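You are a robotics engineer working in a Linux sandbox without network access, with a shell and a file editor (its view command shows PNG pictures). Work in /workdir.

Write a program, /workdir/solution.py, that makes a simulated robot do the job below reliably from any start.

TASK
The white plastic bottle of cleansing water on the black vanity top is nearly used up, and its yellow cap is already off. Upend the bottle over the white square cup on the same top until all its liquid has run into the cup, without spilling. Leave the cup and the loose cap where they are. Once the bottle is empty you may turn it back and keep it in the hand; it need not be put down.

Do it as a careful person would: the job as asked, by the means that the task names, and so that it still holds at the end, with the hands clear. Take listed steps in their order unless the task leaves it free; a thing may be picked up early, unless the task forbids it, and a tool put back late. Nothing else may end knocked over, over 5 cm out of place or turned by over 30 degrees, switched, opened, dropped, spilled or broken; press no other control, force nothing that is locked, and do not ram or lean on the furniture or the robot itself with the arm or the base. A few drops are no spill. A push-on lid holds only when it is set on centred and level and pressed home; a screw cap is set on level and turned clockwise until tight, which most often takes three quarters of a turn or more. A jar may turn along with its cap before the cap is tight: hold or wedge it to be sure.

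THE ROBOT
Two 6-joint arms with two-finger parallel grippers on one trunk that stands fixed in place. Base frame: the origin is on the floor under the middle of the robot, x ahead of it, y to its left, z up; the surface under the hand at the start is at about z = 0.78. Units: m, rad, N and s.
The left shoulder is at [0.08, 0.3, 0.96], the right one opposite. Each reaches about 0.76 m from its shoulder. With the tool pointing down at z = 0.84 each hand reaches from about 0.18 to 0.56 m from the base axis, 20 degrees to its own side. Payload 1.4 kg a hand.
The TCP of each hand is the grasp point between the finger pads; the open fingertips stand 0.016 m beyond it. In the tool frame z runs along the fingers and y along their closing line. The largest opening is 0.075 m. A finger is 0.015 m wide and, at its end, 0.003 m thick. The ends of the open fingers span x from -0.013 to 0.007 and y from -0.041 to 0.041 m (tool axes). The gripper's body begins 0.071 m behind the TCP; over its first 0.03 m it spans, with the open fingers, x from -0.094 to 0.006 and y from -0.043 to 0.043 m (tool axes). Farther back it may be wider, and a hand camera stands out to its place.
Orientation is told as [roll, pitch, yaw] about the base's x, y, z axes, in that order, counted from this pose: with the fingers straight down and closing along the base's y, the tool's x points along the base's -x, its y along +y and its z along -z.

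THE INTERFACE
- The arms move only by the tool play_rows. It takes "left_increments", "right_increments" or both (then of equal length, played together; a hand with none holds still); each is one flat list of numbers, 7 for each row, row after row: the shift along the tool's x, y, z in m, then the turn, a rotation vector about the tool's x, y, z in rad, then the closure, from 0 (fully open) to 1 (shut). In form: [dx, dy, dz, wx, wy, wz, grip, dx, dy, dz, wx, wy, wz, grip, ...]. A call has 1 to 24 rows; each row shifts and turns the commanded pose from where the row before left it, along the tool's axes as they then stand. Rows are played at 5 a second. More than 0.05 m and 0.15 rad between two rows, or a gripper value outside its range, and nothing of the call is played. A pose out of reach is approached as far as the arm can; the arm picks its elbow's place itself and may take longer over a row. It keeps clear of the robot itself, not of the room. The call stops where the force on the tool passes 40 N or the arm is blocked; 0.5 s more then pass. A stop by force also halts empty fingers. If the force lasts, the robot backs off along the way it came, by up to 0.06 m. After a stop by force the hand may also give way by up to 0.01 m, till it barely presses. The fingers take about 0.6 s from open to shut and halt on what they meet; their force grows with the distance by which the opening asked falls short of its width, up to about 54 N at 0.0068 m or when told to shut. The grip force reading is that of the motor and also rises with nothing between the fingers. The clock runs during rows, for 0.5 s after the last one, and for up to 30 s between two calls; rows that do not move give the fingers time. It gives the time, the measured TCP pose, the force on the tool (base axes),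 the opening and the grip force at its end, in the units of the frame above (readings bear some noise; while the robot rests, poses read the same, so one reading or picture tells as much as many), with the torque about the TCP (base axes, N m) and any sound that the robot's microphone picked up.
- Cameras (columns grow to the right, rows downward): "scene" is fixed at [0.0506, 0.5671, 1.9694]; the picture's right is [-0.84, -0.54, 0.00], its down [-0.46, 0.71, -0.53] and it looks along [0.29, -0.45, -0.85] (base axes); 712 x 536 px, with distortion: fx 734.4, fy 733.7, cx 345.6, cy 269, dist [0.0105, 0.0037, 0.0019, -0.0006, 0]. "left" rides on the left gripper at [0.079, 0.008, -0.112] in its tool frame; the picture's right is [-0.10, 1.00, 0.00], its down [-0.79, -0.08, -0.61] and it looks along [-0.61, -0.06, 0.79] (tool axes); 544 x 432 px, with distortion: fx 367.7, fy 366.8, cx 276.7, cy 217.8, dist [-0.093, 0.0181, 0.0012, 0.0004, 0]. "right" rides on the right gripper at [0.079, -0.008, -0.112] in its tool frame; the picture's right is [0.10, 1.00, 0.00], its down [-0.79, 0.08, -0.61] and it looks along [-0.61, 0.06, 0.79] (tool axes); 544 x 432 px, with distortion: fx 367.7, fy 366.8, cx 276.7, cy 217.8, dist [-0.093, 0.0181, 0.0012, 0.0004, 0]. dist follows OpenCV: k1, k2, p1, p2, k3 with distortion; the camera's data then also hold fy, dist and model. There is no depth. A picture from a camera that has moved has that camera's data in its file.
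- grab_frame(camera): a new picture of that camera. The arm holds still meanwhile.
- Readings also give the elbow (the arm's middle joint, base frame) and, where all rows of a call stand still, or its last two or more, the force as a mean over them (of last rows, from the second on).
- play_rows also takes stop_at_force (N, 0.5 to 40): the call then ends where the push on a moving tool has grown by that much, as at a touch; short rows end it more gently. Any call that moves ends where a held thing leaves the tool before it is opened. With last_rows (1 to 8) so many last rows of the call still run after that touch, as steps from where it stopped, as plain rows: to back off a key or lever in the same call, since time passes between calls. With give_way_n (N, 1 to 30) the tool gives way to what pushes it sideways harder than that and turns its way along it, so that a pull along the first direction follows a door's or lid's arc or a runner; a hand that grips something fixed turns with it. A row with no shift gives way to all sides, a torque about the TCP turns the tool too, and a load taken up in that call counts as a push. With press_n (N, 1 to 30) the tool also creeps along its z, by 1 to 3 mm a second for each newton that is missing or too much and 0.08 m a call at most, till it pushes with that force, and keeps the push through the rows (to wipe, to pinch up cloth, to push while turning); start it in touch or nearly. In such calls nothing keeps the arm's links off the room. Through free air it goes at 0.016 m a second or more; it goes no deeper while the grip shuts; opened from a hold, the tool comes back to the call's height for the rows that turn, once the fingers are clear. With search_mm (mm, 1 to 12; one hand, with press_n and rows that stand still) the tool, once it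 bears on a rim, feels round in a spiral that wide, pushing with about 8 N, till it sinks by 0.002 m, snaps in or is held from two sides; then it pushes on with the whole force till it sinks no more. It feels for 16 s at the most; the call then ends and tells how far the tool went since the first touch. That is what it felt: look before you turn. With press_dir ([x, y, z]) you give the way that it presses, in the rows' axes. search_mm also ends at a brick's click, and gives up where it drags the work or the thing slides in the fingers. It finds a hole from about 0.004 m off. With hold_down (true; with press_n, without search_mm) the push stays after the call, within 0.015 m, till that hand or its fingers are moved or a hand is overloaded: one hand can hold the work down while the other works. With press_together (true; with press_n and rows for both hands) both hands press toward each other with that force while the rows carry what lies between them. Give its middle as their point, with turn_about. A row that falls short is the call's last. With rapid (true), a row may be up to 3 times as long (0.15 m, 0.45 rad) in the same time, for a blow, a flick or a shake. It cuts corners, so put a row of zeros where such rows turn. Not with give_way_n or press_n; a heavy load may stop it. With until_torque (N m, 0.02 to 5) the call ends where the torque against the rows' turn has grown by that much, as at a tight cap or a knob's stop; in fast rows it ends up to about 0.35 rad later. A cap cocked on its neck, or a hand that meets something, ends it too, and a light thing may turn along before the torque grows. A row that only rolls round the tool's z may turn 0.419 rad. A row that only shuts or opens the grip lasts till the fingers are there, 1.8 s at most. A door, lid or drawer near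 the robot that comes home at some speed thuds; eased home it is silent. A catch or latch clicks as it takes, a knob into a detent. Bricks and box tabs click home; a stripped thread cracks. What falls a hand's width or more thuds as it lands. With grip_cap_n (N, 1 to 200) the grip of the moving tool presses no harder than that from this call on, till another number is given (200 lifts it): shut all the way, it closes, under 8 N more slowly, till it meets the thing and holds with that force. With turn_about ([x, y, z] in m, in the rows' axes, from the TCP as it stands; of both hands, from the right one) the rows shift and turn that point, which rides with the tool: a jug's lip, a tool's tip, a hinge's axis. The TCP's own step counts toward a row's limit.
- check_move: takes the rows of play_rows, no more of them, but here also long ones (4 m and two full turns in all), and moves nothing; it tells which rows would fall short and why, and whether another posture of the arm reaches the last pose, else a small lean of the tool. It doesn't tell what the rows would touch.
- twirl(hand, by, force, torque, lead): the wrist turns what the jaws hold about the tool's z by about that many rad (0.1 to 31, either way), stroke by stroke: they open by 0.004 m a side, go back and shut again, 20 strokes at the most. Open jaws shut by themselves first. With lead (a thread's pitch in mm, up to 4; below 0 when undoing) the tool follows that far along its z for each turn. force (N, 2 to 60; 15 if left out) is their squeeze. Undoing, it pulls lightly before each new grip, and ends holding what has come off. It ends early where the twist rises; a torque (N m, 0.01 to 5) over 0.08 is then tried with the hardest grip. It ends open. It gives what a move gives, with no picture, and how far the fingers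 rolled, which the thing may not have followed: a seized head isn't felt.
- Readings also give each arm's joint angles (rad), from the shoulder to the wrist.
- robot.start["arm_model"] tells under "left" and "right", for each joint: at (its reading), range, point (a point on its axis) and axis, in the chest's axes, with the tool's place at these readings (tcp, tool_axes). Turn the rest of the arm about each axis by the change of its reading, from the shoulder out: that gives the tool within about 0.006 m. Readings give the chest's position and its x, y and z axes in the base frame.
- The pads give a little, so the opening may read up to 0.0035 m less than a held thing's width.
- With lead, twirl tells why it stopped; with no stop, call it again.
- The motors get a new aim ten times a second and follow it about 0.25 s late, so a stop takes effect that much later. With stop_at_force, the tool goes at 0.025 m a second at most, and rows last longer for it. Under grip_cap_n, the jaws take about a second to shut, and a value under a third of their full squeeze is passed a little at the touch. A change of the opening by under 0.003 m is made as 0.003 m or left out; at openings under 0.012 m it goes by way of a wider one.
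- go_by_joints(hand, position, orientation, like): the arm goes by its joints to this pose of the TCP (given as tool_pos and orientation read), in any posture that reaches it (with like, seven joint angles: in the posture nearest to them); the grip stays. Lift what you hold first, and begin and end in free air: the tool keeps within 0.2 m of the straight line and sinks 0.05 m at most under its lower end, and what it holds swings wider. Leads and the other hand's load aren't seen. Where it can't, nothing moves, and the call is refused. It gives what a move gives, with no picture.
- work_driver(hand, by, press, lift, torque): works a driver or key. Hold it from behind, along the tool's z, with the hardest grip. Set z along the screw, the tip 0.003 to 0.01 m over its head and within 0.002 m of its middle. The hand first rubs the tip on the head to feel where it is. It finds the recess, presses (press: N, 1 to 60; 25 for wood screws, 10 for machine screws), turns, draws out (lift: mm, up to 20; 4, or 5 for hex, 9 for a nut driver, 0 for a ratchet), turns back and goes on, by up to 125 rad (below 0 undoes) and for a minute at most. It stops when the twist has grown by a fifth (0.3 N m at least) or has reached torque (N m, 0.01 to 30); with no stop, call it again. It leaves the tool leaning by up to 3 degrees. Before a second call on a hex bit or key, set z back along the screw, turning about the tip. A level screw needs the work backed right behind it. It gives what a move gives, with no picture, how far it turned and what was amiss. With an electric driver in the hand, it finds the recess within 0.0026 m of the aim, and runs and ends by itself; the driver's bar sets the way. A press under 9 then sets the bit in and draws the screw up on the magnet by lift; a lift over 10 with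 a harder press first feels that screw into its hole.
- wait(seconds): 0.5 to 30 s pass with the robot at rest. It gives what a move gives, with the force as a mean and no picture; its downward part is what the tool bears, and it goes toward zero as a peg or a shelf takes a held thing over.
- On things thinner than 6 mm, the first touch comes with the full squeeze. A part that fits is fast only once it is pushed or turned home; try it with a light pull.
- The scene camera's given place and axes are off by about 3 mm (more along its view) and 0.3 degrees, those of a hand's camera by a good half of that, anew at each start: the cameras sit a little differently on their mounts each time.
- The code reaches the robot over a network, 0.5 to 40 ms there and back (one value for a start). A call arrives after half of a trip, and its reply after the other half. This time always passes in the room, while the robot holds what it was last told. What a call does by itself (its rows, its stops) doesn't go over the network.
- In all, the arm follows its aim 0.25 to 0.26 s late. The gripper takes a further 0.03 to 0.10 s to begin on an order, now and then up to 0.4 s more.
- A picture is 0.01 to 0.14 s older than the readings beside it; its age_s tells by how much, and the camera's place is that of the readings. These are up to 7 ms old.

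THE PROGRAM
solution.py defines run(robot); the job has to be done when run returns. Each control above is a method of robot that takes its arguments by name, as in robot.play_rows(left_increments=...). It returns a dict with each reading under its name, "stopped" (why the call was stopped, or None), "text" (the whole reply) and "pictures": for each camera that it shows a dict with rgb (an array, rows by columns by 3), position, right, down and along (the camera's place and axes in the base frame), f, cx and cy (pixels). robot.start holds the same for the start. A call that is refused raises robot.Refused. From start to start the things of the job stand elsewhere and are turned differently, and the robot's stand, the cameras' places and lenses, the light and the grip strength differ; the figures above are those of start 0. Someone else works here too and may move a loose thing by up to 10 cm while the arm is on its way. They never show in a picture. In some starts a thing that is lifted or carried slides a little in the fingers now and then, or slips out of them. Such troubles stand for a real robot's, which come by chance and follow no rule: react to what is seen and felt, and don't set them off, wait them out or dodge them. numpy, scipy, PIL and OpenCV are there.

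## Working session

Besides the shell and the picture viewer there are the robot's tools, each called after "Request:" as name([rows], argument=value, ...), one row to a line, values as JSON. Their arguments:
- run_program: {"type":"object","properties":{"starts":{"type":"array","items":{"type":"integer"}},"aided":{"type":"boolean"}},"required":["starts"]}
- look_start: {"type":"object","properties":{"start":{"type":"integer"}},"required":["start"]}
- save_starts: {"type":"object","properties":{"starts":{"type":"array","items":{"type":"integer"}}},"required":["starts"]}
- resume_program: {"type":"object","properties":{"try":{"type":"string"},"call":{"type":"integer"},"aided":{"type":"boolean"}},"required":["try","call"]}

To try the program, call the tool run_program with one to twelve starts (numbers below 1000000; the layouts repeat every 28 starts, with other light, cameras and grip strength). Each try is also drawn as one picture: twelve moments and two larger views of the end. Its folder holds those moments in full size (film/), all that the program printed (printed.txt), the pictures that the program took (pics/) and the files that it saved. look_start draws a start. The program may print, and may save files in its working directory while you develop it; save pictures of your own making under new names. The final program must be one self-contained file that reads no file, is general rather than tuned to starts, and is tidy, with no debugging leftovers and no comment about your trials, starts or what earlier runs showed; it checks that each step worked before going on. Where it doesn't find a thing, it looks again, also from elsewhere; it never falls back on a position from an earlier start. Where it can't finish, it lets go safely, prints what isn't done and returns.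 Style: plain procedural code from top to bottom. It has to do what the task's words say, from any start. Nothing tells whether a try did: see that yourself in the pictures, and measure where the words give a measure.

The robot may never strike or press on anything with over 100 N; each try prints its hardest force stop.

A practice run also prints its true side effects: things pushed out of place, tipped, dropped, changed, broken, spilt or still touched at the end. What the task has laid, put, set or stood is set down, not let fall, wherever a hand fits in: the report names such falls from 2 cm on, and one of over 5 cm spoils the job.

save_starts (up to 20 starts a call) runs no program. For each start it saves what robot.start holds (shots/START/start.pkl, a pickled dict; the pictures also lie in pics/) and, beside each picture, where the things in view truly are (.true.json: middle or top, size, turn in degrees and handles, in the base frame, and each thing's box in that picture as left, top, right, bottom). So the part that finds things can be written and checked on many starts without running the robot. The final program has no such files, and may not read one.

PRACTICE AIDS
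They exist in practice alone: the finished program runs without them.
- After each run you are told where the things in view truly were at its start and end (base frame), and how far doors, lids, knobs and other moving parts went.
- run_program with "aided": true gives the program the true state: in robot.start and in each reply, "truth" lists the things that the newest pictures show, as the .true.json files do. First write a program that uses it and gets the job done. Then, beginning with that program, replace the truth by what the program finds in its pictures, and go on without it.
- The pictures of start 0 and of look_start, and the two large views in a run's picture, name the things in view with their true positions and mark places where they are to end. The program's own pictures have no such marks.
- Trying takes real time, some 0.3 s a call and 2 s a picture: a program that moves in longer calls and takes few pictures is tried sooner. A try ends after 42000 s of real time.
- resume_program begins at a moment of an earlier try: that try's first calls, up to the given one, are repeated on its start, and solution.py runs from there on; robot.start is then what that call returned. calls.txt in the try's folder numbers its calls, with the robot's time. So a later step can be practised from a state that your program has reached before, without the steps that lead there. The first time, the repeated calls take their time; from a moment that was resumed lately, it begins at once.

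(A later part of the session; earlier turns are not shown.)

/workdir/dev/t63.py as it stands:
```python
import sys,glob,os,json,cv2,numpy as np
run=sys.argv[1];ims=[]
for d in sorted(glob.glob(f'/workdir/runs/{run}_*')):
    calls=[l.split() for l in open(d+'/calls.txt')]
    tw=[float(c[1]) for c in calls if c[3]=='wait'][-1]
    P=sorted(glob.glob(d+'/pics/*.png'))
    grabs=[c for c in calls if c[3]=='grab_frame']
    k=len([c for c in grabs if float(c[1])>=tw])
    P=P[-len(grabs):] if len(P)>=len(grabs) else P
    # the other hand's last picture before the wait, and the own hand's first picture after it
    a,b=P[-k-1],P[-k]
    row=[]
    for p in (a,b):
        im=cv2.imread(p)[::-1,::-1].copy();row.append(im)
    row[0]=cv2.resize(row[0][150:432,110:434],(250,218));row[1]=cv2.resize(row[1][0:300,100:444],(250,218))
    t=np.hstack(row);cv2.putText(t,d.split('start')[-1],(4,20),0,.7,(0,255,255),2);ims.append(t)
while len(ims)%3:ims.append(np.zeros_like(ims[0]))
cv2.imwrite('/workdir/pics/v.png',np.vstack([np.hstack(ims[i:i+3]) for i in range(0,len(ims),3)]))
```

```bash
cd /workdir && sed -n 860,1256p solution.py
```

```text
def arm_balls(arm, q, hand):
    """The centres and radii of the hand's balls and of balls over forearm and wrist, in the base frame."""
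    tool, axes, points, directions = true_chain(arm, q)
    motor = points[4] + 0.025 * directions[4] * np.sign(directions[4] @ (points[4] - points[3]))
    links = np.vstack([np.linspace(points[2], points[3], 5), motor, points[5]])
    return np.vstack([links, tool + hand[:, :3] @ axes.T]), np.r_[np.full(len(links), 0.04), hand[:, 3]]


def beside(job, name, points):
    """How far points are outside of a thing's ground plan."""
    stand = job["stand"][name]
    half_x, half_y, corner = SHAPES[stand["shape"]]["plan"]
    offsets = np.abs((points - stand["place"][:3]) @ turn(stand["place"][3] * UP))[:, :2]
    return np.linalg.norm(np.maximum(offsets + corner - [half_x, half_y], 0), axis=1) - corner


def clearance(job, arm, postures, held=None, things=("cup",)):
    """The least room on the way through the postures: to top, other arm, rack, curtain and things."""
    other = job["arms"][OTHER[arm["hand"]]]
    others, other_radii = arm_balls(other, other["q"], BODY_BALLS)
    hand, rooms = hand_balls(held), []
    for q in between(postures, 5):
        centres, radii = arm_balls(arm, q, hand)
        gaps = [centres[:, 2] - TOP_Z, (cdist(centres, others) - other_radii).min(axis=1) - 0.06,
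                job["rack"][0] - centres[:, 0],
                np.linalg.norm(np.maximum(job["rack"] + CURTAIN_CORNER - centres[:, :2], 0), axis=1)]
        for name in things:
            above = centres[:, 2] - TOP_Z - SHAPES[job["stand"][name]["shape"]]["height"]
            gaps.append(np.hypot(np.maximum(beside(job, name, centres), 0), np.maximum(above, 0)))
        rooms.append((np.min(gaps, axis=0) - radii).min())
    return min(rooms)


def tilt_of(arm, q, held):
    return np.arccos(np.clip(compose(true_tool(arm, q), held)[1][2, 2], -1, 1))


def lift_poses(bottle):
    """The poses of the bottle as it is lifted from this one. A fallen bottle rises mouth first."""
    foot, axes = bottle
    righting = 0.6 * np.cross(axes[:, 2], UP)
    return [(foot + height * UP, turn(part * righting) @ axes) for height, part in ((0.06, 0.6), (0.125, 1.0))]


def solve_hold(arm, bottle, held, q):
    """Joint readings near q that put the held bottle at this pose, or None."""
    return None if q is None else solve_pose(arm, *compose(bottle, seen_from(held, ORIGIN)), q)


def plan_grasp(job, arm, swing, pitch):
    """Postures to take the bottle with the tool swung round it and pitched toward its foot, or None."""
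    stand = job["stand"]["bottle"]
    foot, axes = resting(stand["shape"], stand["place"])
    middle = foot + axes @ THING_MIDDLE
    bearing = np.arctan2(*(middle - arm["points"][0])[1::-1])
    axes = (turn(bearing * UP) if stand["shape"] == "bottle" else axes) @ turn(swing * UP)
    tool = np.array([GRASP_DEPTH, 0, GRASP_HEIGHT]), turn([0, pitch - np.pi / 2, 0]) @ FINGERS_DOWN
    held = seen_from(tool, ORIGIN)
    eye = middle + turn((bearing + np.clip(swing, -0.6, 0.6)) * UP) @ [-0.29, 0, 0.98 - middle[2]]
    postures = [look_posture(arm, eye, middle)]
    approach = [(foot - back * axes[:, 0] + up * UP, axes) for back, up in ((0.075, 0.005), (0.04, 0.002), (0, 0))]
    for bottle in approach + lift_poses((foot, axes)):
        postures.append(solve_hold(arm, bottle, held, postures[-1]))
    if postures[-1] is None:
        return None
    room = min(clearance(job, arm, [watch_posture(arm), *postures[:2]], things=THINGS),
               clearance(job, arm, postures[1:4]), clearance(job, arm, postures[4:], held))
    if room < 0.003:
        return None
    cost = (100 * max(0.03 - room, 0) + 300 * max(0.012 - room, 0) + 2 * swing ** 2
            + 4 * max(postures[1][2] - 2.5, 0) + 4 * max(0.9 - postures[-1][2], 0))
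    return {"arm": arm, "swing": swing, "pitch": pitch, "look": postures[:1], "before": postures[1:2],
            "reach": postures[2:4], "lift": postures[4:], "held": held, "cost": cost}


def lip_of(bottle):
    """The lowest point of the mouth of the bottle at this pose, and its axis."""
    axis = bottle[1][:, 2]
    return bottle[0] + BOTTLE_HEIGHT * axis - NECK_RADIUS * unit(UP - axis[2] * axis), axis


def pour_posture(job, arm, held, stage, height=0.0):
    """The posture at this stage with the lip over the cup, as low as the hand can go, or None.

    The liquid leaves the lip as a fan of drops, so the hand keeps closest to the rim while it runs.
    """
    slope, swing, roll, short = stage
    aim, hand = job["stand"]["cup"]["place"][:3] - [short, 0, 0], hand_balls(held)
    q = np.array([0.5, 0.6, 1.5, 0.0, np.pi / 2 + swing, roll])
    for _ in range(25):
        q[3] = np.pi / 2 + slope - q[1] - q[2]
        tool, axes, points, directions = true_chain(arm, q)
        lip, axis = lip_of(compose((tool, axes), held))
        shift = np.r_[(aim - LIP_LEAD * axis - lip)[:2], 0]
        centres = tool + hand[:, :3] @ axes.T + shift
        gap = np.interp(np.arccos(axis[2]) / DEG, [72, 90, 112, 132], [0.018, 0.007, 0.007, 0.014])
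        allowed = CUP_HEIGHT + gap - 1.5 * np.maximum(beside(job, "cup", centres) - hand[:, 3] - gap, 0)
        shift[2] = height + (TOP_Z + np.maximum(allowed, 0.025) + hand[:, 3] - centres[:, 2]).max()
        if np.linalg.norm(shift) < 3e-4:
            return q if np.allclose(q, within_range(arm, q)) else None
        moves = np.cross(directions, lip - points)
        step = np.linalg.solve(np.column_stack([moves[0], moves[1] - moves[3], moves[2] - moves[3]]), shift)
        q[:3] += step * min(1.0, 0.4 / np.abs(step).max())
        q[2] = max(q[2], 0.3)
    return None


def plan_pour(job, arm, held, way):
    """The stages of this way that upend the bottle over the cup, and a posture to begin from, or None."""
    stages, postures = [], []
    for stage in way:
        q = pour_posture(job, arm, held, stage)
        if q is not None and tilt_of(arm, q, held) < READY_TILT:
            stages, postures = [stage], [q]
        elif (postures and q is not None and tilt_of(arm, q, held) > tilt_of(arm, postures[-1], held)
              and clearance(job, arm, [postures[-1], q], held) > 0.004):
            stages.append(stage)
            postures.append(q)
        elif postures:
            break
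    if not postures or tilt_of(arm, postures[-1], held) < EMPTY_TILT + 2 * DEG:
        return None
    above = (pour_posture(job, arm, held, stages[0], height) for height in (0.08, 0.06, 0.04))
    ready = next((q for q in above if q is not None and clearance(job, arm, [q, postures[0]], held) > 0.008), None)
    if ready is None:
        return None
    room = clearance(job, arm, [ready, *postures], held, things=())
    cost = (8 * (np.pi - tilt_of(arm, postures[-1], held)) + 100 * max(0.025 - room, 0)
            + 2 * max(0.9 - min(q[2] for q in postures), 0) + 0.5 * (way[0][2] < 0))
    return {"stages": stages, "ready": ready, "cost": cost}


def cheapest_first(plans):
    return sorted(filter(None, plans), key=lambda plan: plan["cost"])


def plan_carry(job, arm, held, start, end):
    """Postures from start to end that keep clear of everything and the liquid in, or None."""
    tilt_limit = np.pi if job["emptied"] else READY_TILT + 5 * DEG
    for rise in (0.0, 0.03, 0.06, 0.09):
        way = [start, *[raised(arm, q, rise) for q in (start, end)], end]
        if (all(q is not None for q in way) and clearance(job, arm, way[1:3], held) > 0.018
                and max(tilt_of(arm, q, held) for q in between(way[1:3], 8)) < tilt_limit):
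            return way[1:]
    return None


# ---------------------------------------------------------------- the steps

GRASP_ANGLES = {"bottle": ((20, 28, 36), range(-70, 71, 5)),                     # pitches and swings, in degrees
                "fallen bottle": ((-40, -48, -30, -20, -10, 0, 10, 20, 30), (0, -6, 6))}
GRIP_FORCE = 20.0
FLOW_TILTS = (89 * DEG, 120 * DEG)
DRAIN_SECONDS = 8.0


def choose_grasp(job):
    """The best way to take the bottle, of those after which the same arm can pour."""
    pitches, swings = GRASP_ANGLES[job["stand"]["bottle"]["shape"]]
    for pitch in np.array(pitches) * DEG:
        options = []
        for arm in job["arms"].values():
            grasps = cheapest_first(plan_grasp(job, arm, swing * DEG, pitch) for swing in swings)
            pours = cheapest_first(plan_pour(job, arm, grasps[0]["held"], way) for way in POUR_WAYS) if grasps else []
            if pours:
                options.append({**grasps[0], "cost": grasps[0]["cost"] + pours[0]["cost"]})
        if options:
            return cheapest_first(options)[0]
    raise RuntimeError("neither hand can take the bottle and upend it over the cup")


def watch(job, arm, target):
    """Turn the other hand's camera to the target."""
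    watcher = job["arms"][OTHER[arm["hand"]]]
    q = watch_posture(watcher, target + THING_MIDDLE)
    if q is not None:
        move(job, watcher, [q])


def reach_for_bottle(job):
    """Bring an open hand round the bottle, looking on the way. Gives the plan, or None if a thing was moved."""
    plan = choose_grasp(job)
    arm = plan["arm"]
    watch(job, arm, np.mean([stand["place"][:3] for stand in job["stand"].values()], axis=0))
    arm["grip"] = 0.0
    for leg, speed in (("look", 0.16), ("before", 0.1), ("reach", 0.05)):
        move(job, arm, plan[leg], speed)
        if leg != "look":
            settle(job, arm)
        if has_moved(job, look(job, *HANDS, "scene"), None if leg == "reach" else "bottle"):
            return None
        plan = plan_grasp(job, arm, plan["swing"], plan["pitch"])
        if plan is None:
            return None
    return plan


def close_on_bottle(job, arm):
    """Shut the fingers until they have come to rest on the bottle and squeeze it."""
    width = job["reply"][arm["hand"] + "_gripper_width"]
    for _ in range(4):
        set_grip(job, arm, 1.0, grip_cap_n=GRIP_FORCE)
        before, width = width, job["reply"][arm["hand"] + "_gripper_width"]
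        squeeze = job["reply"][arm["hand"] + "_gripper_force"]
        if before - width < 0.005 and 0.038 < width < 0.052 and squeeze > GRIP_FORCE / 2:
            return
    raise RuntimeError("the fingers did not close on the bottle")


def take_bottle(job):
    """Grip the bottle and lift it. Gives the arm that holds it."""
    for _ in range(5):
        plan = reach_for_bottle(job)
        if plan:
            break
        withdraw(job)
    else:
        raise RuntimeError("the things don't stay in place")
    arm = plan["arm"]
    move(job, arm, plan["reach"][-1:], 0.05)
    settle(job, arm)
    close_on_bottle(job, arm)
    tool = true_tool(arm, read_joints(job["reply"], arm["hand"]))
    stand = job["stand"].pop("bottle")
    if stand["shape"] == "fallen bottle" and not job["emptied"]:
        print("The bottle lay on its side, so some liquid may have run out on the top.")
    arm["held"] = between_pads(seen_from(tool, resting(stand["shape"], stand["place"])))
    note_label(arm, look(job, arm["hand"])[0])
    arm["stood"], arm["lifted"] = compose(tool, arm["held"]), plan["lift"][-1]
    move(job, arm, plan["lift"], 0.08)
    watch(job, arm, job["stand"]["cup"]["place"][:3])
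    return arm


def carry_to_cup(job, arm):
    """Bring the bottle over the cup, tilted but not yet pouring. Gives the stages that upend it from there."""
    stages = None
    for _ in range(6):
        views = look(job, arm["hand"], OTHER[arm["hand"]], "scene")
        changes = has_slid(job, arm, views), has_moved(job, views, "cup" if stages else None)
        if stages and not any(changes):
            return stages
        for plan in cheapest_first(plan_pour(job, arm, arm["held"], way) for way in POUR_WAYS):
            way = plan_carry(job, arm, arm["held"], arm["q"], plan["ready"])
            if way:
                break
        else:
            raise RuntimeError("the hand can't upend the bottle where the cup stands")
        move(job, arm, way, 0.12, 0.4)
        settle(job, arm)
        stages = plan["stages"]
    raise RuntimeError("the cup or the bottle doesn't stay in place")


def cup_is_gone(job, arm, view):
    """Whether the other hand's view shows no cup in that part of its place which this hand doesn't hide."""
    body = np.array(list(itertools.product((-0.094, 0.008), (-0.05, 0.05), (-0.056, -0.2))))
    parts = [body, finger_corners(HELD_WIDTH, 1), finger_corners(HELD_WIDTH, -1), *load_parts(arm)]
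    camera, tool = view_pose(job, view), true_tool(arm, read_joints(job["reply"], arm["hand"]))
    free = view["free"] & (1 - covered(view, seen_from(tool, camera), parts, 0))
    cup = seen_from(camera, resting("cup", job["stand"]["cup"]["place"]))
    fit = fit_outline({**view, "free": free, "edges": view["edges"] * free[..., None]}, "cup", cup, 0.008)
    if fit is None:
        return False
    expected, seen = (foot + axes @ THING_MIDDLE for foot, axes in (cup, fit["pose"]))
    return fit["score"] < 0.3 or np.linalg.norm(np.cross(unit(seen), expected)) > 0.007


def next_leg(job, arm, stages):
    """The postures to pass without a halt: the next stage, or all those in which the liquid runs."""
    leg = []
    for stage in stages:
        q = pour_posture(job, arm, arm["held"], stage)
        if q is None or clearance(job, arm, [q], arm["held"]) < 0.003:
            break
        leg.append(q)
        if not FLOW_TILTS[0] < tilt_of(arm, q, arm["held"]) < FLOW_TILTS[1]:
            break
    return leg


def pour(job, arm, stages):
    """Upend the bottle, let it drain and turn it back. Notes whether it was emptied.

    The hands look after each stage, but not while the liquid runs: a trickle scatters more than a stream.
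    Where the cup seems gone, the bottle is turned back for a full look, which then has the last word.
    """
    cup, passed = job["stand"]["cup"], [arm["q"]]
    try:
        while leg := next_leg(job, arm, stages[len(passed) - 1:]):
            speeds = (0.15, 0.3) if len(leg) > 1 else (0.04, 0.09)
            move(job, arm, leg, *speeds)
            passed += leg
            trim(job, arm)
            views = look(job, arm["hand"], OTHER[arm["hand"]])
            follow_bottle(arm, views[0])
            if not cup.get("rechecked") and cup_is_gone(job, arm, views[1]):
                cup["rechecked"] = True
                return
        job["reply"] = job["robot"].wait(seconds=DRAIN_SECONDS)
        check_hold(job, arm)
        follow_bottle(arm, look(job, arm["hand"])[0])
        job["emptied"] = tilt_of(arm, read_joints(job["reply"], arm["hand"]), arm["held"]) > EMPTY_TILT
    finally:
        if arm["held"]:
            move(job, arm, passed[::-1], 0.1, 0.4)


def carry_back(job, arm):
    """Hold the bottle just over its old place, or as near there as the cup allows. Gives its pose at rest there."""
    for shift in sorted(itertools.product((0, -0.03, 0.03), (0, -0.03, 0.03), [0]), key=np.linalg.norm):
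        foot, axes = arm["stood"][0] + shift, arm["stood"][1]
        poses = [*lift_poses((foot, axes))[::-1], (foot + 0.026 * UP, axes)]
        down = [solve_hold(arm, pose, arm["held"], arm["lifted"]) for pose in poses]
        if any(q is None for q in down) or clearance(job, arm, down, arm["held"]) < 0.012:
            continue
        way = plan_carry(job, arm, arm["held"], arm["q"], down[0])
        if way:
            move(job, arm, way + down[1:], 0.1, 0.4)
            settle(job, arm)
            return foot, axes
    raise RuntimeError("there is no free place to put the bottle down")


def put_down(job, arm):
    """Put the bottle back on the top as it was found, and let go."""
    follow_bottle(arm, look(job, arm["hand"])[0])
    foot, axes = arm["stood"] = carry_back(job, arm)
    for height, speed in ((0.012, 0.04), (-0.001, 0.02)):
        follow_bottle(arm, look(job, arm["hand"])[0])
        q = solve_hold(arm, (foot + height * UP, axes), arm["held"], arm["q"])
        if q is None:
            raise RuntimeError("the hand can't bring the bottle down to the top")
        move(job, arm, [q], speed)
        settle(job, arm)
    arm["held"] = None
    set_grip(job, arm, 0.0)


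def withdraw(job):
    """Open the hands, raise them over the things and bring them back to where they wait."""
    for arm in job["arms"].values():
        if arm["held"]:
            put_down(job, arm)
        if np.abs(arm["q"] - watch_posture(arm))[:3].max() > 0.3:
            set_grip(job, arm, 0.0)
            centres, radii = arm_balls(arm, arm["q"], hand_balls(None))
            q = raised(arm, arm["q"], max(TOP_Z + BOTTLE_HEIGHT + 0.025 - (centres[:, 2] - radii).min(), 0))
            move(job, arm, [arm["q"] - [0, 0.25, 0, 0, 0, 0] if q is None else q], 0.1)
            arm["trim"] = np.zeros(6)
            move(job, arm, [watch_posture(arm)])


def put_away(job, arm):
    """Stand the empty bottle back on the top. One that was picked up lying stays in the hand, away from the cup."""
    if arm["stood"][1][2, 2] < 0.5:
        way = plan_carry(job, arm, arm["held"], arm["q"], arm["lifted"])
        if way:
            move(job, arm, way[:-1], 0.12, 0.4)
        return
    withdraw(job)
    if not sight(job, look(job, *HANDS, "scene"), "bottle", arm["stood"], 0.016):
        raise RuntimeError("the bottle doesn't show where it was put down")


def do_job(job):
    """All that is still to do, from a look over the top until the bottle is empty and put away."""
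    find_things(job)
    if job["emptied"] and job["stand"]["bottle"]["shape"] == "bottle":
        return
    arm = take_bottle(job)
    for _ in range(3):
        if not job["emptied"]:
            pour(job, arm, carry_to_cup(job, arm))
    if not job["emptied"]:
        raise RuntimeError("the bottle could not be upended far enough")
    put_away(job, arm)


def run(robot):
    job = {"robot": robot, "reply": robot.start, "arms": {hand: make_arm(robot.start, hand) for hand in HANDS},
           "scene_errors": np.zeros(6), "stands": [], "pairs": [], "emptied": False}
    for _ in range(5):
        try:
            do_job(job)
            print("Done: the bottle was upended over the cup and has drained.")
            return
        except (RuntimeError, robot.Refused) as trouble:
            print("Trouble:", trouble)
        try:
            withdraw(job)
        except (RuntimeError, robot.Refused) as trouble:
            print("Trouble while drawing back:", trouble)
            break
    print("The bottle is empty, but it could not be stood back on the top." if job["emptied"]
          else "Not done: the bottle has not been emptied into the cup.")
```

```bash
cd /workdir && sed -e "s/    tw=\[float(c\[1\]) for c in calls if c\[3\]=='wait'\]\[-1\]/    W=[float(c[1]) for c in calls if c[3]=='wait']\n    if not W: continue\n    tw=W[-1]/" dev/t63.py > dev/t63b.py && python dev/t63b.py 038 && ls runs | tail -30 && cat sm.py && cat dev/dbg.py | head -80 && cat dev/x10.py
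```

```text
036_start113
036_start115
037_start123
037_start124
037_start125
037_start126
037_start127
037_start128
037_start129
037_start130
037_start131
037_start132
037_start133
037_start134
038_start135
038_start136
038_start137
038_start138
038_start139
038_start140
038_start141
038_start142
039_start135
040_start115
040_start127
040_start135
040_start35
040_start37
040_start63
040_start73
import sys,re,glob,numpy as np
for d in sorted(glob.glob(f'/workdir/runs/{int(sys.argv[1]):03d}_*'),key=lambda d:int(d.split('start')[-1])):
    try:T=open(d+'/out.txt').read().replace('array','')
    except Exception:print(d,'no out');continue
    T=re.sub(' +',' ',T);L=T.split('\n');o=[]
    rel=[];lips=[];last=''
    for l in L:
        if 'GRASP' in l or 'POUR' in l or l.startswith('!!') or 'Trouble' in l or 'SLID' in l or 'Error' in l or 'Not done' in l:o.append(l[:150])
        m=re.search(r'H tilt (\d+) lip \[(.*?)\].*slid (\[.*?\] \S+)(?:.*TRUE (\S+) rel \[(.*?)\])?',l)
        if m:
            last=f"end tilt {m[1]}/{m[4]} slid {m[3]}"
            if int(m[1])>85:
                lips.append([float(x) for x in m[2].split()])
                if m[5]:rel.append([float(x) for x in m[5].split()])
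    np.set_printoptions(precision=0,suppress=True)
    print(d.split('_')[-1],' ; '.join(o),'|',last,*( ['rel',np.min(rel,0),np.max(rel,0)] if rel else []))


# ======== development wrapper (not part of the final program)
import pickle as _pk, time as _tm, sys as _sys, traceback as _tb
np.set_printoptions(precision=1, suppress=True, linewidth=200)
_LOG=[];_S={};_OUT=[]
def _say(*a): _OUT.append(' '.join(str(x) for x in a))
def _truth(r):
    T=r.get('truth')
    if T is None:return
    T=T.get('things',T) if isinstance(T,dict) else T
    for t in T:
        k={'micellar water bottle':'bottle','square cup':'cup'}.get(t['name'])
        if k:
            held=any(a['held'] for a in _S['job']['arms'].values()) if 'job' in _S else False
            if k in _S and not(held and k=='bottle') and np.linalg.norm(np.subtract(t['centre'],_S[k]['centre']))>.004:_say('!!TRUE MOVE',k,'call',len(_LOG),np.array(_S[k]['centre'])*1e3,np.array(t['centre'])*1e3,t.get('tilt'))
            _S[k]=t
class _P:
    def __init__(s,robot):s.robot=robot;s.start=s.r=robot.start;s.Refused=robot.Refused;_truth(s.start);s.n=0
    def _do(s,f,k):
        r=getattr(s.robot,f)(**k);s.r=r;s.n+=1;_truth(r)
        if r['stopped'] or any('out of reach' in x for x in r):_say('!!STOP',s.n,r['stopped'],[(x,r[x]) for x in r if 'out of reach' in x])
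        if any('sound' in x or 'heard' in x for x in r):_say('!!SOUND',s.n,[(x,r[x]) for x in r if 'sound' in x or 'heard' in x])
        return r
    def play_rows(s,**k):return s._do('play_rows',k)
    def wait(s,**k):return s._do('wait',k)
    def grab_frame(s,camera):
        r=s.robot.grab_frame(camera=camera);s.n+=1;_truth(r);p=dict(r['pictures'][camera]);job=_S.get('job')
        _LOG.append(dict(camera=camera,reply={k:v for k,v in s.r.items() if k not in('pictures','truth','text')},picture=p,truth={k:_S.get(k) for k in('bottle','cup')},n=s.n,
            state=None if job is None else dict(errors={h:a['errors'] for h,a in job['arms'].items()},held={h:a['held'] for h,a in job['arms'].items()},scene=job['scene_errors'],shapes={k:v['shape'] for k,v in job.get('stand',{}).items()},places={k:v['place'] for k,v in job.get('stand',{}).items()})))
        return r
def _wrap(name,after):
    f=globals()[name]
    def g(job,*a,**k):
        _S['job']=job;t=_tm.process_time()
        try:r=f(job,*a,**k)
        except Exception as e:_say('!!',name,repr(e));raise
        after(job,r,_tm.process_time()-t,*a);return r
    globals()[name]=g
def _err(job,n):
    return (job['stand'][n]['place'][:2]-_S[n]['centre'][:2])*1e3 if n in _S and n in job['stand'] else job['stand'][n]['place'][:2]*1e3
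def _at(job):return f"[{job['robot'].n} t{job['reply']['time']:.0f}]"
def _a_locate(job,r,t,name,views):
    st=job['stand'].get(name)
    if not r:_say(_at(job),' locate',name,'NOT FOUND');return
    ss=[s for s in _S.get('last',[]) ]
    i=[k for k,x in enumerate(job['stands']) if x is st][0]
    _say(_at(job),' locate',st['shape'],'#%d'%i,' '.join(f"{s['view']['camera'][0]}{s['score']:.2f}/{np.linalg.norm(misfit(job,s,resting(st['shape'],st['place']))):.1f}" for s in st['sightings'] if any(s['view'] is v for v in views)),f'{t:.1f}s')
_wrap('locate',_a_locate);_wrap('locate_again',_a_locate)
_wrap('adjust',lambda job,r,t:_say('  adjust',{n:_err(job,n) for n in job['stand']},f'{t:.1f}s'))
_wrap('find_rack',lambda job,r,t:_say('rack',r*1e3,{h:a['errors'][:6]/DEG for h,a in job['arms'].items()}))
_wrap('choose_grasp',lambda job,r,t:_say(_at(job),'GRASP',r['arm']['hand'],round(r['swing']/DEG),round(r['pitch']/DEG),round(r['cost'],1)))
_wrap('carry_to_cup',lambda job,r,t,arm:_say(_at(job),'POUR',r[0]/DEG,r[-1]/DEG,len(r)))
def _miss(job,arm):return (chain(arm,read_joints(job['reply'],arm['hand']))[0]-chain(arm,arm['q'])[0])*1e3
_wrap('settle',lambda job,r,t,arm:_say('  settled',_miss(job,arm)))
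def _a_hand(arm,view,r):
    job=_S['job'];q=read_joints(job['reply'],arm['hand']);B=compose(true_tool(arm,q),arm['held']);lip,ax=lip_of(B);c=job['stand']['cup']['place']
    h=arm['held'];d=arm['slide']*SLIDE_SIZES
    x=f"{_at(job)} H tilt {tilt_of(arm,q,h)/DEG:.0f} lip {(lip-c[:3]-CUP_HEIGHT*UP)*1e3} miss {np.linalg.norm(_miss(job,arm)):.1f} slid {d[:2]*1e3} {d[2]/DEG:.1f} fit {arm.get('fit',0):.2f} w {job['reply'][arm['hand']+'_gripper_width']*1e3:.1f} {'SLID' if r else ''}"
    if 'bottle' in _S and 'cup' in _S:x+=f" TRUE {_S['bottle'].get('tilt')} rel {((B[0]+ax*.066-c[:3])-(np.array(_S['bottle']['centre'])-np.r_[_S['cup']['centre'][:2],.78]))*1e3}"
    _say(x)
_hs=follow_bottle
def follow_bottle(arm,view):
    b=arm['held'];r=_hs(arm,view);_a_hand(arm,view,np.linalg.norm(change_between(b,arm["held"])*[1,1,1,.1,.1,.1])>.004)
    if not r:_say('!!UNSEEN in own view')
    return r
_sl=slide_by_label
def slide_by_label(arm,view):
    r=_sl(arm,view);arm['fit']=float(r is not None);return r
_cg=cup_is_gone
def cup_is_gone(job,arm,view):
    r=_cg(job,arm,view)
    if r:_say('!!CUP GONE',_at(job),_err(job,'cup'))
    return r
_PL=[]
_play=play
def play(job,arm,postures,**o):
    q0=arm['q'].copy();tr=arm['trim'].copy()
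    try:_play(job,arm,postures,**o)
    finally:_PL.append(dict(hand=arm['hand'],q0=q0,path=np.array(postures),trim=tr,reached=read_joints(job['reply'],arm['hand']),held=arm['held'] is not None,n=job['robot'].n,t=job['reply']['time'],force=job['reply'][arm['hand']+'_wrist_force'],w=job['reply'][arm['hand']+'_gripper_width']))

GRASP_HEIGHT=0.064;GRASP_ANGLES['bottle']=((27,33,39),range(-70,71,5))
```

View /workdir/pics/v.png

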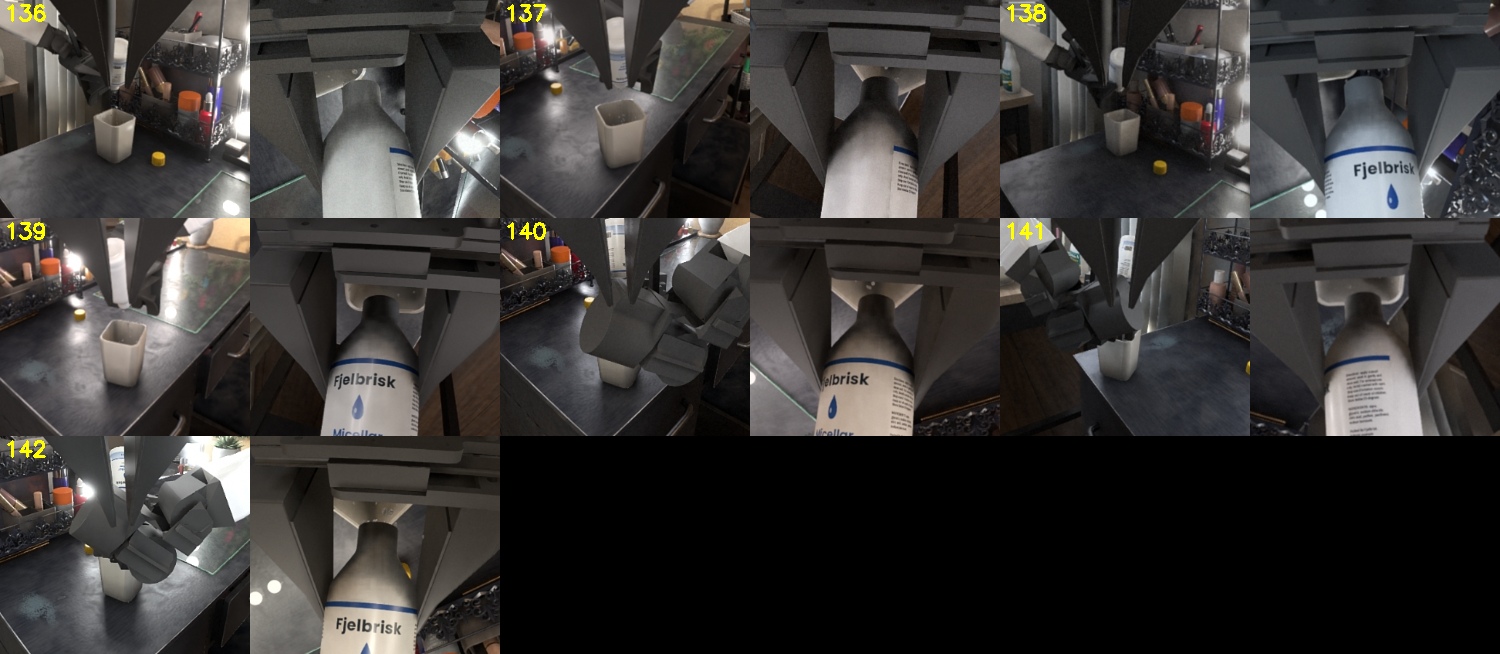

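```bash
cd /workdir && python sm.py 40 | cut -c1-700; cat dev/sol.py dev/dbg.py > solution.py; tail -30 solution.py
```

```text
start35 [21 t25] GRASP left 0 27 7.5 ; [51 t70] H tilt 65 lip [-14.6 -16.9 127.8] miss 1.6 slid [8.4 4.7] -3.2 fit 1.00 w 45.0 SLID TRUE 66 rel [4.2 0.6 3.6] ; !! carry_to_cup RuntimeError('the bottle has slid to the edge of the pads') ; PRINT Trouble: the bottle has slid to the edge of the pads ; [84 t115] GRASP left 0 27 7.5 ; [114 t165] POUR [ 46. -22.9 63.4 0. ] [ 35. -78.5 114. 0.8] 15 ; [123 t179] H tilt 75 lip [ -9.7 -11.1 39.2] miss 0.7 slid [0. 0.] -7.8 fit 0.00 w 45.0 SLID TRUE 74 rel [ 8.4 27.9 6.7] ; [143 t213] H tilt 60 lip [-17.3 -8.3 135.9] miss 2.9 slid [0. 0.] -11.9 fit 0.00 w 45.0 SLID TRUE 60 rel [14.2 21.1 14.3] ; !!UNSEEN in own view ; !!UNSEEN in own view | end tilt 3/0
start37 [21 t26] GRASP left 0 27 6.8 ; [51 t73] POUR [ 52. 22.9 -53.3 0. ] [ 44. 78.5 -114. 0.2] 16 ; [83 t121] H tilt 69 lip [ 1.4 7.4 126.5] miss 5.1 slid [-2.2 -2.4] 1.5 fit 1.00 w 44.8 SLID TRUE 68 rel [-2.3 -0.5 1.7] | end tilt 0/0 slid [-2.2 -2.4] 1.5 rel [-4. -2.  0.] [-4. -0.  1.]
start63 [21 t25] GRASP left 0 27 7.6 ; [49 t67] H tilt 65 lip [-11.2 -13.3 131.7] miss 2.3 slid [2. 1.] -2.3 fit 1.00 w 45.1 SLID TRUE 65 rel [6.5 3. 2. ] ; [53 t71] POUR [ 46. -22.9 63.4 0. ] [ 35. -78.5 114. 0.8] 15 ; [62 t82] H tilt 75 lip [ -6.4 -13.8 39.6] miss 1.6 slid [2.4 3.2] -7.2 fit 1.00 w 45.1 SLID TRUE 74 rel [-4.1 -1. -3.3] ; [82 t114] H tilt 64 lip [-11.1 -12.3 109.6] miss 4.2 slid [7.3 5. ] -5.6 fit 1.00 w 45.1 SLID TRUE 64 rel [-1.8 -3.8 -0. ] | end tilt 0/0 slid [7.3 5. ] -5.5 rel [-4. -0. -2.] [-2.  1.  1.]
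start73 [21 t26] GRASP right 0 27 6.3 ; [51 t72] POUR [ 62. 22.9 -43.2 0. ] [ 62. 78.5 -114. 0. ] 17 ; [86 t123] H tilt 63 lip [ -0.7 -21.5 139.4] miss 3.3 slid [ 6.4 -1.8] -0.6 fit 1.00 w 44.5 SLID TRUE 63 rel [ 1.2 -2.6 1. ] ; [90 t130] H tilt 3 lip [ 187.6 -169.7 56. ] miss 1.7 slid [9.8 1.5] -4.2 fit 1.00 w 44.5 SLID TRUE 4 rel [ 2.2 -4.1 -0.4] | end tilt 0/1 slid [9.8 1.5] -4.1 rel [ 0. -4.  3.] [4. 0. 6.]
start115 [21 t25] GRASP left 0 27 7.2 ; [50 t69] POUR [ 52. 22.9 -53.3 0. ] [ 44. 78.5 -114. 0.2] 16 | end tilt 0/1 slid [ 1. -1.4] -0.4 rel [-4. -1.  1.] [-2. -0.  2.]
start127 [21 t26] GRASP left 0 27 7.4 ; [49 t68] POUR [ 54. 22.9 -53.3 0. ] [ 54. 78.5 -114. 0. ] 16 ; [73 t96] H tilt 119 lip [-2.5 -4.3 38.2] miss 1.2 slid [-18. 0.5] -13.8 fit 1.00 w 44.9 SLID TRUE 135 rel [ 3.8 -4.7 -11.5] ; !!TRUE MOVE bottle call 51 [486. -12. 849.] [513. -89. 803.] 91 ; PRINT Trouble: the bottle doesn't show where it was put down ; [121 t165] GRASP left 0 -40 4.8 | end tilt 0/17 slid [-18. 0.6] -13.8 rel [  0.  -5. -12.] [ 5. -0.  2.]
start135 [21 t25] GRASP left 0 27 6.3 ; [50 t71] POUR [ 62. -22.9 53.3 0. ] [ 62. -78.5 114. 0. ] 16 ; [88 t126] H tilt 3 lip [132.1 80. 56.2] miss 1.5 slid [2. 7.2] -3.0 fit 1.00 w 44.9 SLID TRUE 3 rel [ 0.6 2.9 -0.1] | end tilt 0/0 slid [2. 7.2] -3.0 rel [-0. -1.  3.] [3. 4. 4.]
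def follow_bottle(arm,view):
    b=arm['held'];r=_hs(arm,view);_a_hand(arm,view,np.linalg.norm(change_between(b,arm["held"])*[1,1,1,.1,.1,.1])>.004)
    if not r:_say('!!UNSEEN in own view')
    return r
_sl=slide_by_label
def slide_by_label(arm,view):
    r=_sl(arm,view);arm['fit']=float(r is not None);return r
_cg=cup_is_gone
def cup_is_gone(job,arm,view):
    r=_cg(job,arm,view)
    if r:_say('!!CUP GONE',_at(job),_err(job,'cup'))
    return r
_PL=[]
_play=play
def play(job,arm,postures,**o):
    q0=arm['q'].copy();tr=arm['trim'].copy()
    try:_play(job,arm,postures,**o)
    finally:_PL.append(dict(hand=arm['hand'],q0=q0,path=np.array(postures),trim=tr,reached=read_joints(job['reply'],arm['hand']),held=arm['held'] is not None,n=job['robot'].n,t=job['reply']['time'],force=job['reply'][arm['hand']+'_wrist_force'],w=job['reply'][arm['hand']+'_gripper_width']))
_run=run
def run(robot):
    p=_P(robot);import builtins;out=[]
    globals()['print']=lambda *a:(_say('PRINT',*a),out.append(' '.join(map(str,a))))
    try:
        _run(p)
        if 'extra' in globals():extra(_S['job'])
    except Exception:_say(_tb.format_exc());out.append('CRASH '+_tb.format_exc()[-200:])
    open('out.txt','w').write('\n'.join(_OUT)+'\n')
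    _pk.dump(_PL,open('plays.pkl','wb'))
    for l in _LOG:l['picture']['rgb']=cv2.imencode('.png',np.ascontiguousarray(l['picture']['rgb']))[1]
    _pk.dump((robot.start,_LOG),open('log.pkl','wb'));builtins.print('|'.join(out)[:400])
```

Request:
run_program(starts=[35,37,63,73,115,127,135], aided=true)

```text
start 35: the program ran to its end; ended at 326 s after 227 calls; force stops 0; side effects: none; picture: runs/041_start35/film.png
truly, at the start (base frame, m): micellar water bottle middle [0.505, -0.025, 0.846], turned 9.0 degrees; square cup middle [0.654, 0.077, 0.826], turned 132.0 degrees; wide vanity drawer middle [0.522, -0.307, 0.682], slid to 0.024 (shut 0.0, open 0.281); blush palette lid middle [0.454, -0.225, 0.662], turned to -0.0 degrees (shut 0.0, open 130.0); contour palette lid middle [0.463, -0.375, 0.662], turned to -0.0 degrees (shut 0.0, open 130.0); glass plate middle [0.607, -0.459, 0.782], turned -88.0 degrees; top vanity drawer middle [0.542, 0.032, 0.653], slid to 0.0 (shut 0.0, open 0.281); lid middle [0.69, -0.04, 0.789], turned -90.0 degrees; end vanity drawer middle [0.548, -0.674, 0.682], slid to 0.0 (shut 0.0, open 0.281)
truly, at the end (base frame, m): micellar water bottle middle [0.516, -0.024, 0.846], turned 9.0 degrees; square cup middle [0.654, 0.077, 0.826], turned 132.0 degrees
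truly, parts that move: wide vanity drawer slides from 0 (shut) to 281 (open) mm: 24 at the start, 24 to 24 on the way, 24 at the end; blush palette lid turns from 0 (shut) to 130 (open) degrees: -0 at the start, -0 to -0 on the way, -0 at the end; contour palette lid turns from 0 (shut) to 130 (open) degrees: -0 at the start, -0 to -0 on the way, -0 at the end; top vanity drawer slides from 0 (shut) to 281 (open) mm: 0 at the start, 0 to 0 on the way, 0 at the end; end vanity drawer slides from 0 (shut) to 281 (open) mm: 0 at the start, 0 to 0 on the way, 0 at the end; mirror colour key slides from 0 (shut) to 2 (open) mm: -0 at the start, -0 to -0 on the way, -0 at the end; mirror power key slides from 0 (shut) to 2 (open) mm: -0 at the start, -0 to -0 on the way, -0 at the end; trinket box lid turns from 0 (shut) to 95 (open) degrees: -0 at the start, -0 to -0 on the way, -0 at the end
Trouble: the hand can't upend the bottle where the cup stands|Done: the bottle was upended over the cup and has drained.

start 37: the program ran to its end; ended at 218 s after 142 calls; force stops 0; side effects: none; picture: runs/041_start37/film.png
truly, at the start (base frame, m): micellar water bottle middle [0.546, -0.082, 0.846], turned 179.0 degrees; square cup middle [0.628, 0.134, 0.826], turned -156.0 degrees; blush palette lid middle [0.504, -0.225, 0.662], turned to -0.0 degrees (shut 0.0, open 130.0); contour palette lid middle [0.513, -0.375, 0.662], turned to -0.0 degrees (shut 0.0, open 130.0); wide vanity drawer middle [0.572, -0.307, 0.682], slid to 0.024 (shut 0.0, open 0.281); glass plate middle [0.657, -0.459, 0.782], turned -88.0 degrees; top vanity drawer middle [0.592, 0.032, 0.653], slid to 0.0 (shut 0.0, open 0.281); lid middle [0.74, -0.04, 0.789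], turned -90.0 degrees
truly, at the end (base frame, m): micellar water bottle middle [0.538, -0.081, 0.847], turned -166.0 degrees; square cup middle [0.628, 0.134, 0.826], turned -156.0 degrees
truly, parts that move: blush palette lid turns from 0 (shut) to 130 (open) degrees: -0 at the start, -0 to -0 on the way, -0 at the end; contour palette lid turns from 0 (shut) to 130 (open) degrees: -0 at the start, -0 to -0 on the way, -0 at the end; wide vanity drawer slides from 0 (shut) to 281 (open) mm: 24 at the start, 24 to 24 on the way, 24 at the end; top vanity drawer slides from 0 (shut) to 281 (open) mm: 0 at the start, 0 to 0 on the way, 0 at the end; palette lid turns from 0 (shut) to 130 (open) degrees: -0 at the start, -0 to -0 on the way, -0 at the end; lash case lid turns from 0 (shut) to 100 (open) degrees: -0 at the start, -0 to -0 on the way, -0 at the end; trinket box lid turns from 0 (shut) to 95 (open) degrees: -0 at the start, -0 to -0 on the way, -0 at the end
Trouble: the bottle slipped out of the fingers|Done: the bottle was upended over the cup and has drained.

start 63: the program ran to its end; ended at 325 s after 210 calls; force stops 0; side effects: none; picture: runs/041_start63/film.png
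truly, at the start (base frame, m): micellar water bottle middle [0.505, -0.025, 0.846], turned 9.0 degrees; square cup middle [0.654, 0.077, 0.826], turned 132.0 degrees; wide vanity drawer middle [0.522, -0.307, 0.682], slid to 0.024 (shut 0.0, open 0.281); blush palette lid middle [0.454, -0.225, 0.662], turned to -0.0 degrees (shut 0.0, open 130.0); contour palette lid middle [0.463, -0.375, 0.662], turned to -0.0 degrees (shut 0.0, open 130.0); glass plate middle [0.607, -0.459, 0.782], turned -88.0 degrees; top vanity drawer middle [0.542, 0.032, 0.653], slid to 0.0 (shut 0.0, open 0.281); lid middle [0.69, -0.04, 0.789], turned -90.0 degrees; foundation bottle middle [0.792, 0.158, 0.862], turned -90.0 degrees; end vanity drawer middle [0.548, -0.674, 0.682], slid to 0.0 (shut 0.0, open 0.281)
truly, at the end (base frame, m): micellar water bottle middle [0.514, -0.022, 0.847], turned 9.0 degrees; square cup middle [0.654, 0.077, 0.826], turned 132.0 degrees
truly, parts that move: wide vanity drawer slides from 0 (shut) to 281 (open) mm: 24 at the start, 24 to 24 on the way, 24 at the end; blush palette lid turns from 0 (shut) to 130 (open) degrees: -0 at the start, -0 to -0 on the way, -0 at the end; contour palette lid turns from 0 (shut) to 130 (open) degrees: -0 at the start, -0 to -0 on the way, -0 at the end; top vanity drawer slides from 0 (shut) to 281 (open) mm: 0 at the start, 0 to 0 on the way, 0 at the end; end vanity drawer slides from 0 (shut) to 281 (open) mm: 0 at the start, 0 to 0 on the way, 0 at the end; mirror colour key slides from 0 (shut) to 2 (open) mm: -0 at the start, -0 to -0 on the way, -0 at the end; mirror power key slides from 0 (shut) to 2 (open) mm: -0 at the start, -0 to -0 on the way, -0 at the end; trinket box lid turns from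 0 (shut) to 95 (open) degrees: -0 at the start, -0 to -0 on the way, -0 at the end
Trouble: the bottle slipped out of the fingers|Trouble: the bottle no longer sits in the hand as it was taken|Done: the bottle was upended over the cup and has drained.

start 73: the program ran to its end; ended at 146 s after 100 calls; force stops 0; side effects: none; picture: runs/041_start73/film.png
truly, at the start (base frame, m): micellar water bottle middle [0.632, -0.061, 0.846], turned -158.0 degrees; square cup middle [0.433, 0.104, 0.826], turned -36.0 degrees; wide vanity drawer middle [0.472, -0.257, 0.682], slid to 0.024 (shut 0.0, open 0.281); glass plate middle [0.557, -0.409, 0.782], turned -88.0 degrees; contour palette lid middle [0.413, -0.325, 0.662], turned to -0.0 degrees (shut 0.0, open 130.0); blush palette lid middle [0.404, -0.175, 0.662], turned to -0.0 degrees (shut 0.0, open 130.0); top vanity drawer middle [0.492, 0.082, 0.653], slid to 0.0 (shut 0.0, open 0.281); foundation cap middle [0.742, 0.208, 0.911], turned -90.0 degrees; foundation bottle middle [0.742, 0.208, 0.862], turned -90.0 degrees; mirror colour key middle [0.747, -0.37, 0.789], slid to -0.0 (shut 0.0, open 0.002); concealer tube cap middle [0.746, 0.156, 0.913], turned -90.0 degrees; mirror power key middle [0.747, -0.406, 0.789], slid to -0.0 (shut 0.0, open 0.002); lid middle [0.64, 0.01, 0.789], turned -90.0 degrees; mirror dimmer key middle [0.747, -0.442, 0.789], slid to -0.0 (shut 0.0, open 0.002); wedge perfume bottle middle [0.767, -0.182, 0.822], turned -90.0 degrees; concealer tube middle [0.746, 0.126, 0.866], turned -90.0 degrees
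truly, at the end (base frame, m): micellar water bottle middle [0.631, -0.058, 0.846], turned -166.0 degrees; square cup middle [0.433, 0.104, 0.826], turned -36.0 degrees; glass plate middle [0.557, -0.409, 0.782], turned -88.0 degrees; wide vanity drawer middle [0.472, -0.257, 0.682], slid to 0.024 (shut 0.0, open 0.281)
truly, parts that move: wide vanity drawer slides from 0 (shut) to 281 (open) mm: 24 at the start, 24 to 24 on the way, 24 at the end; contour palette lid turns from 0 (shut) to 130 (open) degrees: -0 at the start, -0 to -0 on the way, -0 at the end; blush palette lid turns from 0 (shut) to 130 (open) degrees: -0 at the start, -0 to -0 on the way, -0 at the end; top vanity drawer slides from 0 (shut) to 281 (open) mm: 0 at the start, 0 to 0 on the way, 0 at the end; mirror colour key slides from 0 (shut) to 2 (open) mm: -0 at the start, -0 to -0 on the way, -0 at the end; mirror power key slides from 0 (shut) to 2 (open) mm: -0 at the start, -0 to -0 on the way, -0 at the end; mirror dimmer key slides from 0 (shut) to 2 (open) mm: -0 at the start, -0 to -0 on the way, -0 at the end; end vanity drawer slides from 0 (shut) to 281 (open) mm: 0 at the start, 0 to 0 on the way, 0 at the end
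Done: the bottle was upended over the cup and has drained.

start 115: the program ran to its end; ended at 311 s after 203 calls; force stops 0; side effects: none; picture: runs/041_start115/film.png
truly, at the start (base frame, m): micellar water bottle middle [0.498, -0.092, 0.846], turned 104.0 degrees; square cup middle [0.631, 0.081, 0.826], turned -67.0 degrees; blush palette lid middle [0.504, -0.225, 0.662], turned to -0.0 degrees (shut 0.0, open 130.0); contour palette lid middle [0.513, -0.375, 0.662], turned to -0.0 degrees (shut 0.0, open 130.0); wide vanity drawer middle [0.572, -0.307, 0.682], slid to 0.024 (shut 0.0, open 0.281); glass plate middle [0.657, -0.459, 0.782], turned -88.0 degrees; top vanity drawer middle [0.592, 0.032, 0.653], slid to 0.0 (shut 0.0, open 0.281); lid middle [0.74, -0.04, 0.789], turned -90.0 degrees
truly, at the end (base frame, m): micellar water bottle middle [0.497, -0.092, 0.847], turned 93.0 degrees; square cup middle [0.631, 0.081, 0.826], turned -67.0 degrees
truly, parts that move: blush palette lid turns from 0 (shut) to 130 (open) degrees: -0 at the start, -0 to -0 on the way, -0 at the end; contour palette lid turns from 0 (shut) to 130 (open) degrees: -0 at the start, -0 to -0 on the way, -0 at the end; wide vanity drawer slides from 0 (shut) to 281 (open) mm: 24 at the start, 24 to 24 on the way, 24 at the end; top vanity drawer slides from 0 (shut) to 281 (open) mm: 0 at the start, 0 to 0 on the way, 0 at the end; second vanity drawer slides from 0 (shut) to 281 (open) mm: 0 at the start, 0 to 0 on the way, 0 at the end; lash case lid turns from 0 (shut) to 100 (open) degrees: -0 at the start, -0 to -0 on the way, -0 at the end; trinket box lid turns from 0 (shut) to 95 (open) degrees: -0 at the start, -0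 to -0 on the way, -0 at the end; palette lid turns from 0 (shut) to 130 (open) degrees: -0 at the start, -0 to -0 on the way, -0 at the end
Trouble: the bottle has slid to the edge of the pads|Trouble: the bottle slipped out of the fingers|Done: the bottle was upended over the cup and has drained.

start 127: the program ran to its end; ended at 145 s after 102 calls; force stops 0; side effects: none; picture: runs/041_start127/film.png
truly, at the start (base frame, m): micellar water bottle middle [0.491, -0.013, 0.846], turned -12.0 degrees; square cup middle [0.633, 0.13, 0.826], turned 26.0 degrees; wide vanity drawer middle [0.522, -0.307, 0.682], slid to 0.024 (shut 0.0, open 0.281); blush palette lid middle [0.454, -0.225, 0.662], turned to -0.0 degrees (shut 0.0, open 130.0); contour palette lid middle [0.463, -0.375, 0.662], turned to -0.0 degrees (shut 0.0, open 130.0); glass plate middle [0.607, -0.459, 0.782], turned -88.0 degrees; top vanity drawer middle [0.542, 0.032, 0.653], slid to 0.0 (shut 0.0, open 0.281); lid middle [0.69, -0.04, 0.789], turned -90.0 degrees; foundation cap middle [0.792, 0.158, 0.911], turned -90.0 degrees; foundation bottle middle [0.792, 0.158, 0.862], turned -90.0 degrees; mirror colour key middle [0.797, -0.42, 0.789], slid to -0.0 (shut 0.0, open 0.002); wedge perfume bottle middle [0.817, -0.232, 0.822], turned -90.0 degrees; cuticle oil cap middle [0.816, -0.191, 0.864], turned -90.0 degrees; cuticle oil bottle middle [0.816, -0.191, 0.834], turned -90.0 degrees; mirror power key middle [0.797, -0.456, 0.789], slid to -0.0 (shut 0.0, open 0.002); concealer tube cap middle [0.796, 0.106, 0.913], turned -90.0 degrees
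truly, at the end (base frame, m): micellar water bottle middle [0.49, -0.016, 0.847], turned -21.0 degrees; square cup middle [0.633, 0.13, 0.826], turned 26.0 degrees
truly, parts that move: wide vanity drawer slides from 0 (shut) to 281 (open) mm: 24 at the start, 24 to 24 on the way, 24 at the end; blush palette lid turns from 0 (shut) to 130 (open) degrees: -0 at the start, -0 to -0 on the way, -0 at the end; contour palette lid turns from 0 (shut) to 130 (open) degrees: -0 at the start, -0 to -0 on the way, -0 at the end; top vanity drawer slides from 0 (shut) to 281 (open) mm: 0 at the start, 0 to 0 on the way, 0 at the end; mirror colour key slides from 0 (shut) to 2 (open) mm: -0 at the start, -0 to -0 on the way, -0 at the end; mirror power key slides from 0 (shut) to 2 (open) mm: -0 at the start, -0 to -0 on the way, -0 at the end; end vanity drawer slides from 0 (shut) to 281 (open) mm: 0 at the start, 0 to 0 on the way, 0 at the end; trinket box lid turns from 0 (shut) to 95 (open) degrees: -0 at the start, -0 to -0 on the way, -0 at the end
Done: the bottle was upended over the cup and has drained.

start 135: the program ran to its end; ended at 141 s after 97 calls; force stops 0; side effects: none; picture: runs/041_start135/film.png
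truly, at the start (base frame, m): micellar water bottle middle [0.621, -0.002, 0.846], turned -123.0 degrees; square cup middle [0.477, -0.075, 0.826], turned 144.0 degrees; blush palette lid middle [0.454, -0.275, 0.662], turned to -0.0 degrees (shut 0.0, open 130.0); wide vanity drawer middle [0.522, -0.357, 0.682], slid to 0.024 (shut 0.0, open 0.281); contour palette lid middle [0.463, -0.425, 0.662], turned to -0.0 degrees (shut 0.0, open 130.0); glass plate middle [0.607, -0.509, 0.782], turned -88.0 degrees; lid middle [0.69, -0.09, 0.789], turned -90.0 degrees; top vanity drawer middle [0.542, -0.018, 0.653], slid to 0.0 (shut 0.0, open 0.281); cuticle oil cap middle [0.816, -0.241, 0.864], turned -90.0 degrees; wedge perfume bottle middle [0.817, -0.282, 0.822], turned -90.0 degrees; serum cap middle [0.79, -0.139, 0.906], turned -90.0 degrees; serum bottle middle [0.79, -0.139, 0.857], turned -90.0 degrees; cuticle oil bottle middle [0.816, -0.241, 0.834], turned -90.0 degrees; lash case lid middle [0.817, -0.199, 0.818], turned to -0.0 degrees (shut 0.0, open 100.0); lash case middle [0.817, -0.199, 0.806], turned -90.0 degrees; foundation cap middle [0.792, 0.108, 0.911], turned -90.0 degrees
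truly, at the end (base frame, m): micellar water bottle middle [0.62, -0.005, 0.846], turned -134.0 degrees; square cup middle [0.477, -0.075, 0.826], turned 144.0 degrees; blush palette lid middle [0.454, -0.275, 0.662], turned to -0.0 degrees (shut 0.0, open 130.0)
truly, parts that move: blush palette lid turns from 0 (shut) to 130 (open) degrees: -0 at the start, -0 to -0 on the way, -0 at the end; wide vanity drawer slides from 0 (shut) to 281 (open) mm: 24 at the start, 24 to 24 on the way, 24 at the end; contour palette lid turns from 0 (shut) to 130 (open) degrees: -0 at the start, -0 to -0 on the way, -0 at the end; top vanity drawer slides from 0 (shut) to 281 (open) mm: 0 at the start, 0 to 0 on the way, 0 at the end; lash case lid turns from 0 (shut) to 100 (open) degrees: -0 at the start, -0 to -0 on the way, -0 at the end; mirror colour key slides from 0 (shut) to 2 (open) mm: -0 at the start, -0 to -0 on the way, -0 at the end; trinket box lid turns from 0 (shut) to 95 (open) degrees: -0 at the start, -0 to -0 on the way, -0 at the end; palette lid turns from 0 (shut) to 130 (open) degrees: -0 at the start, -0 to -0 on the way, -0 at the end
Done: the bottle was upended over the cup and has drained.
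```

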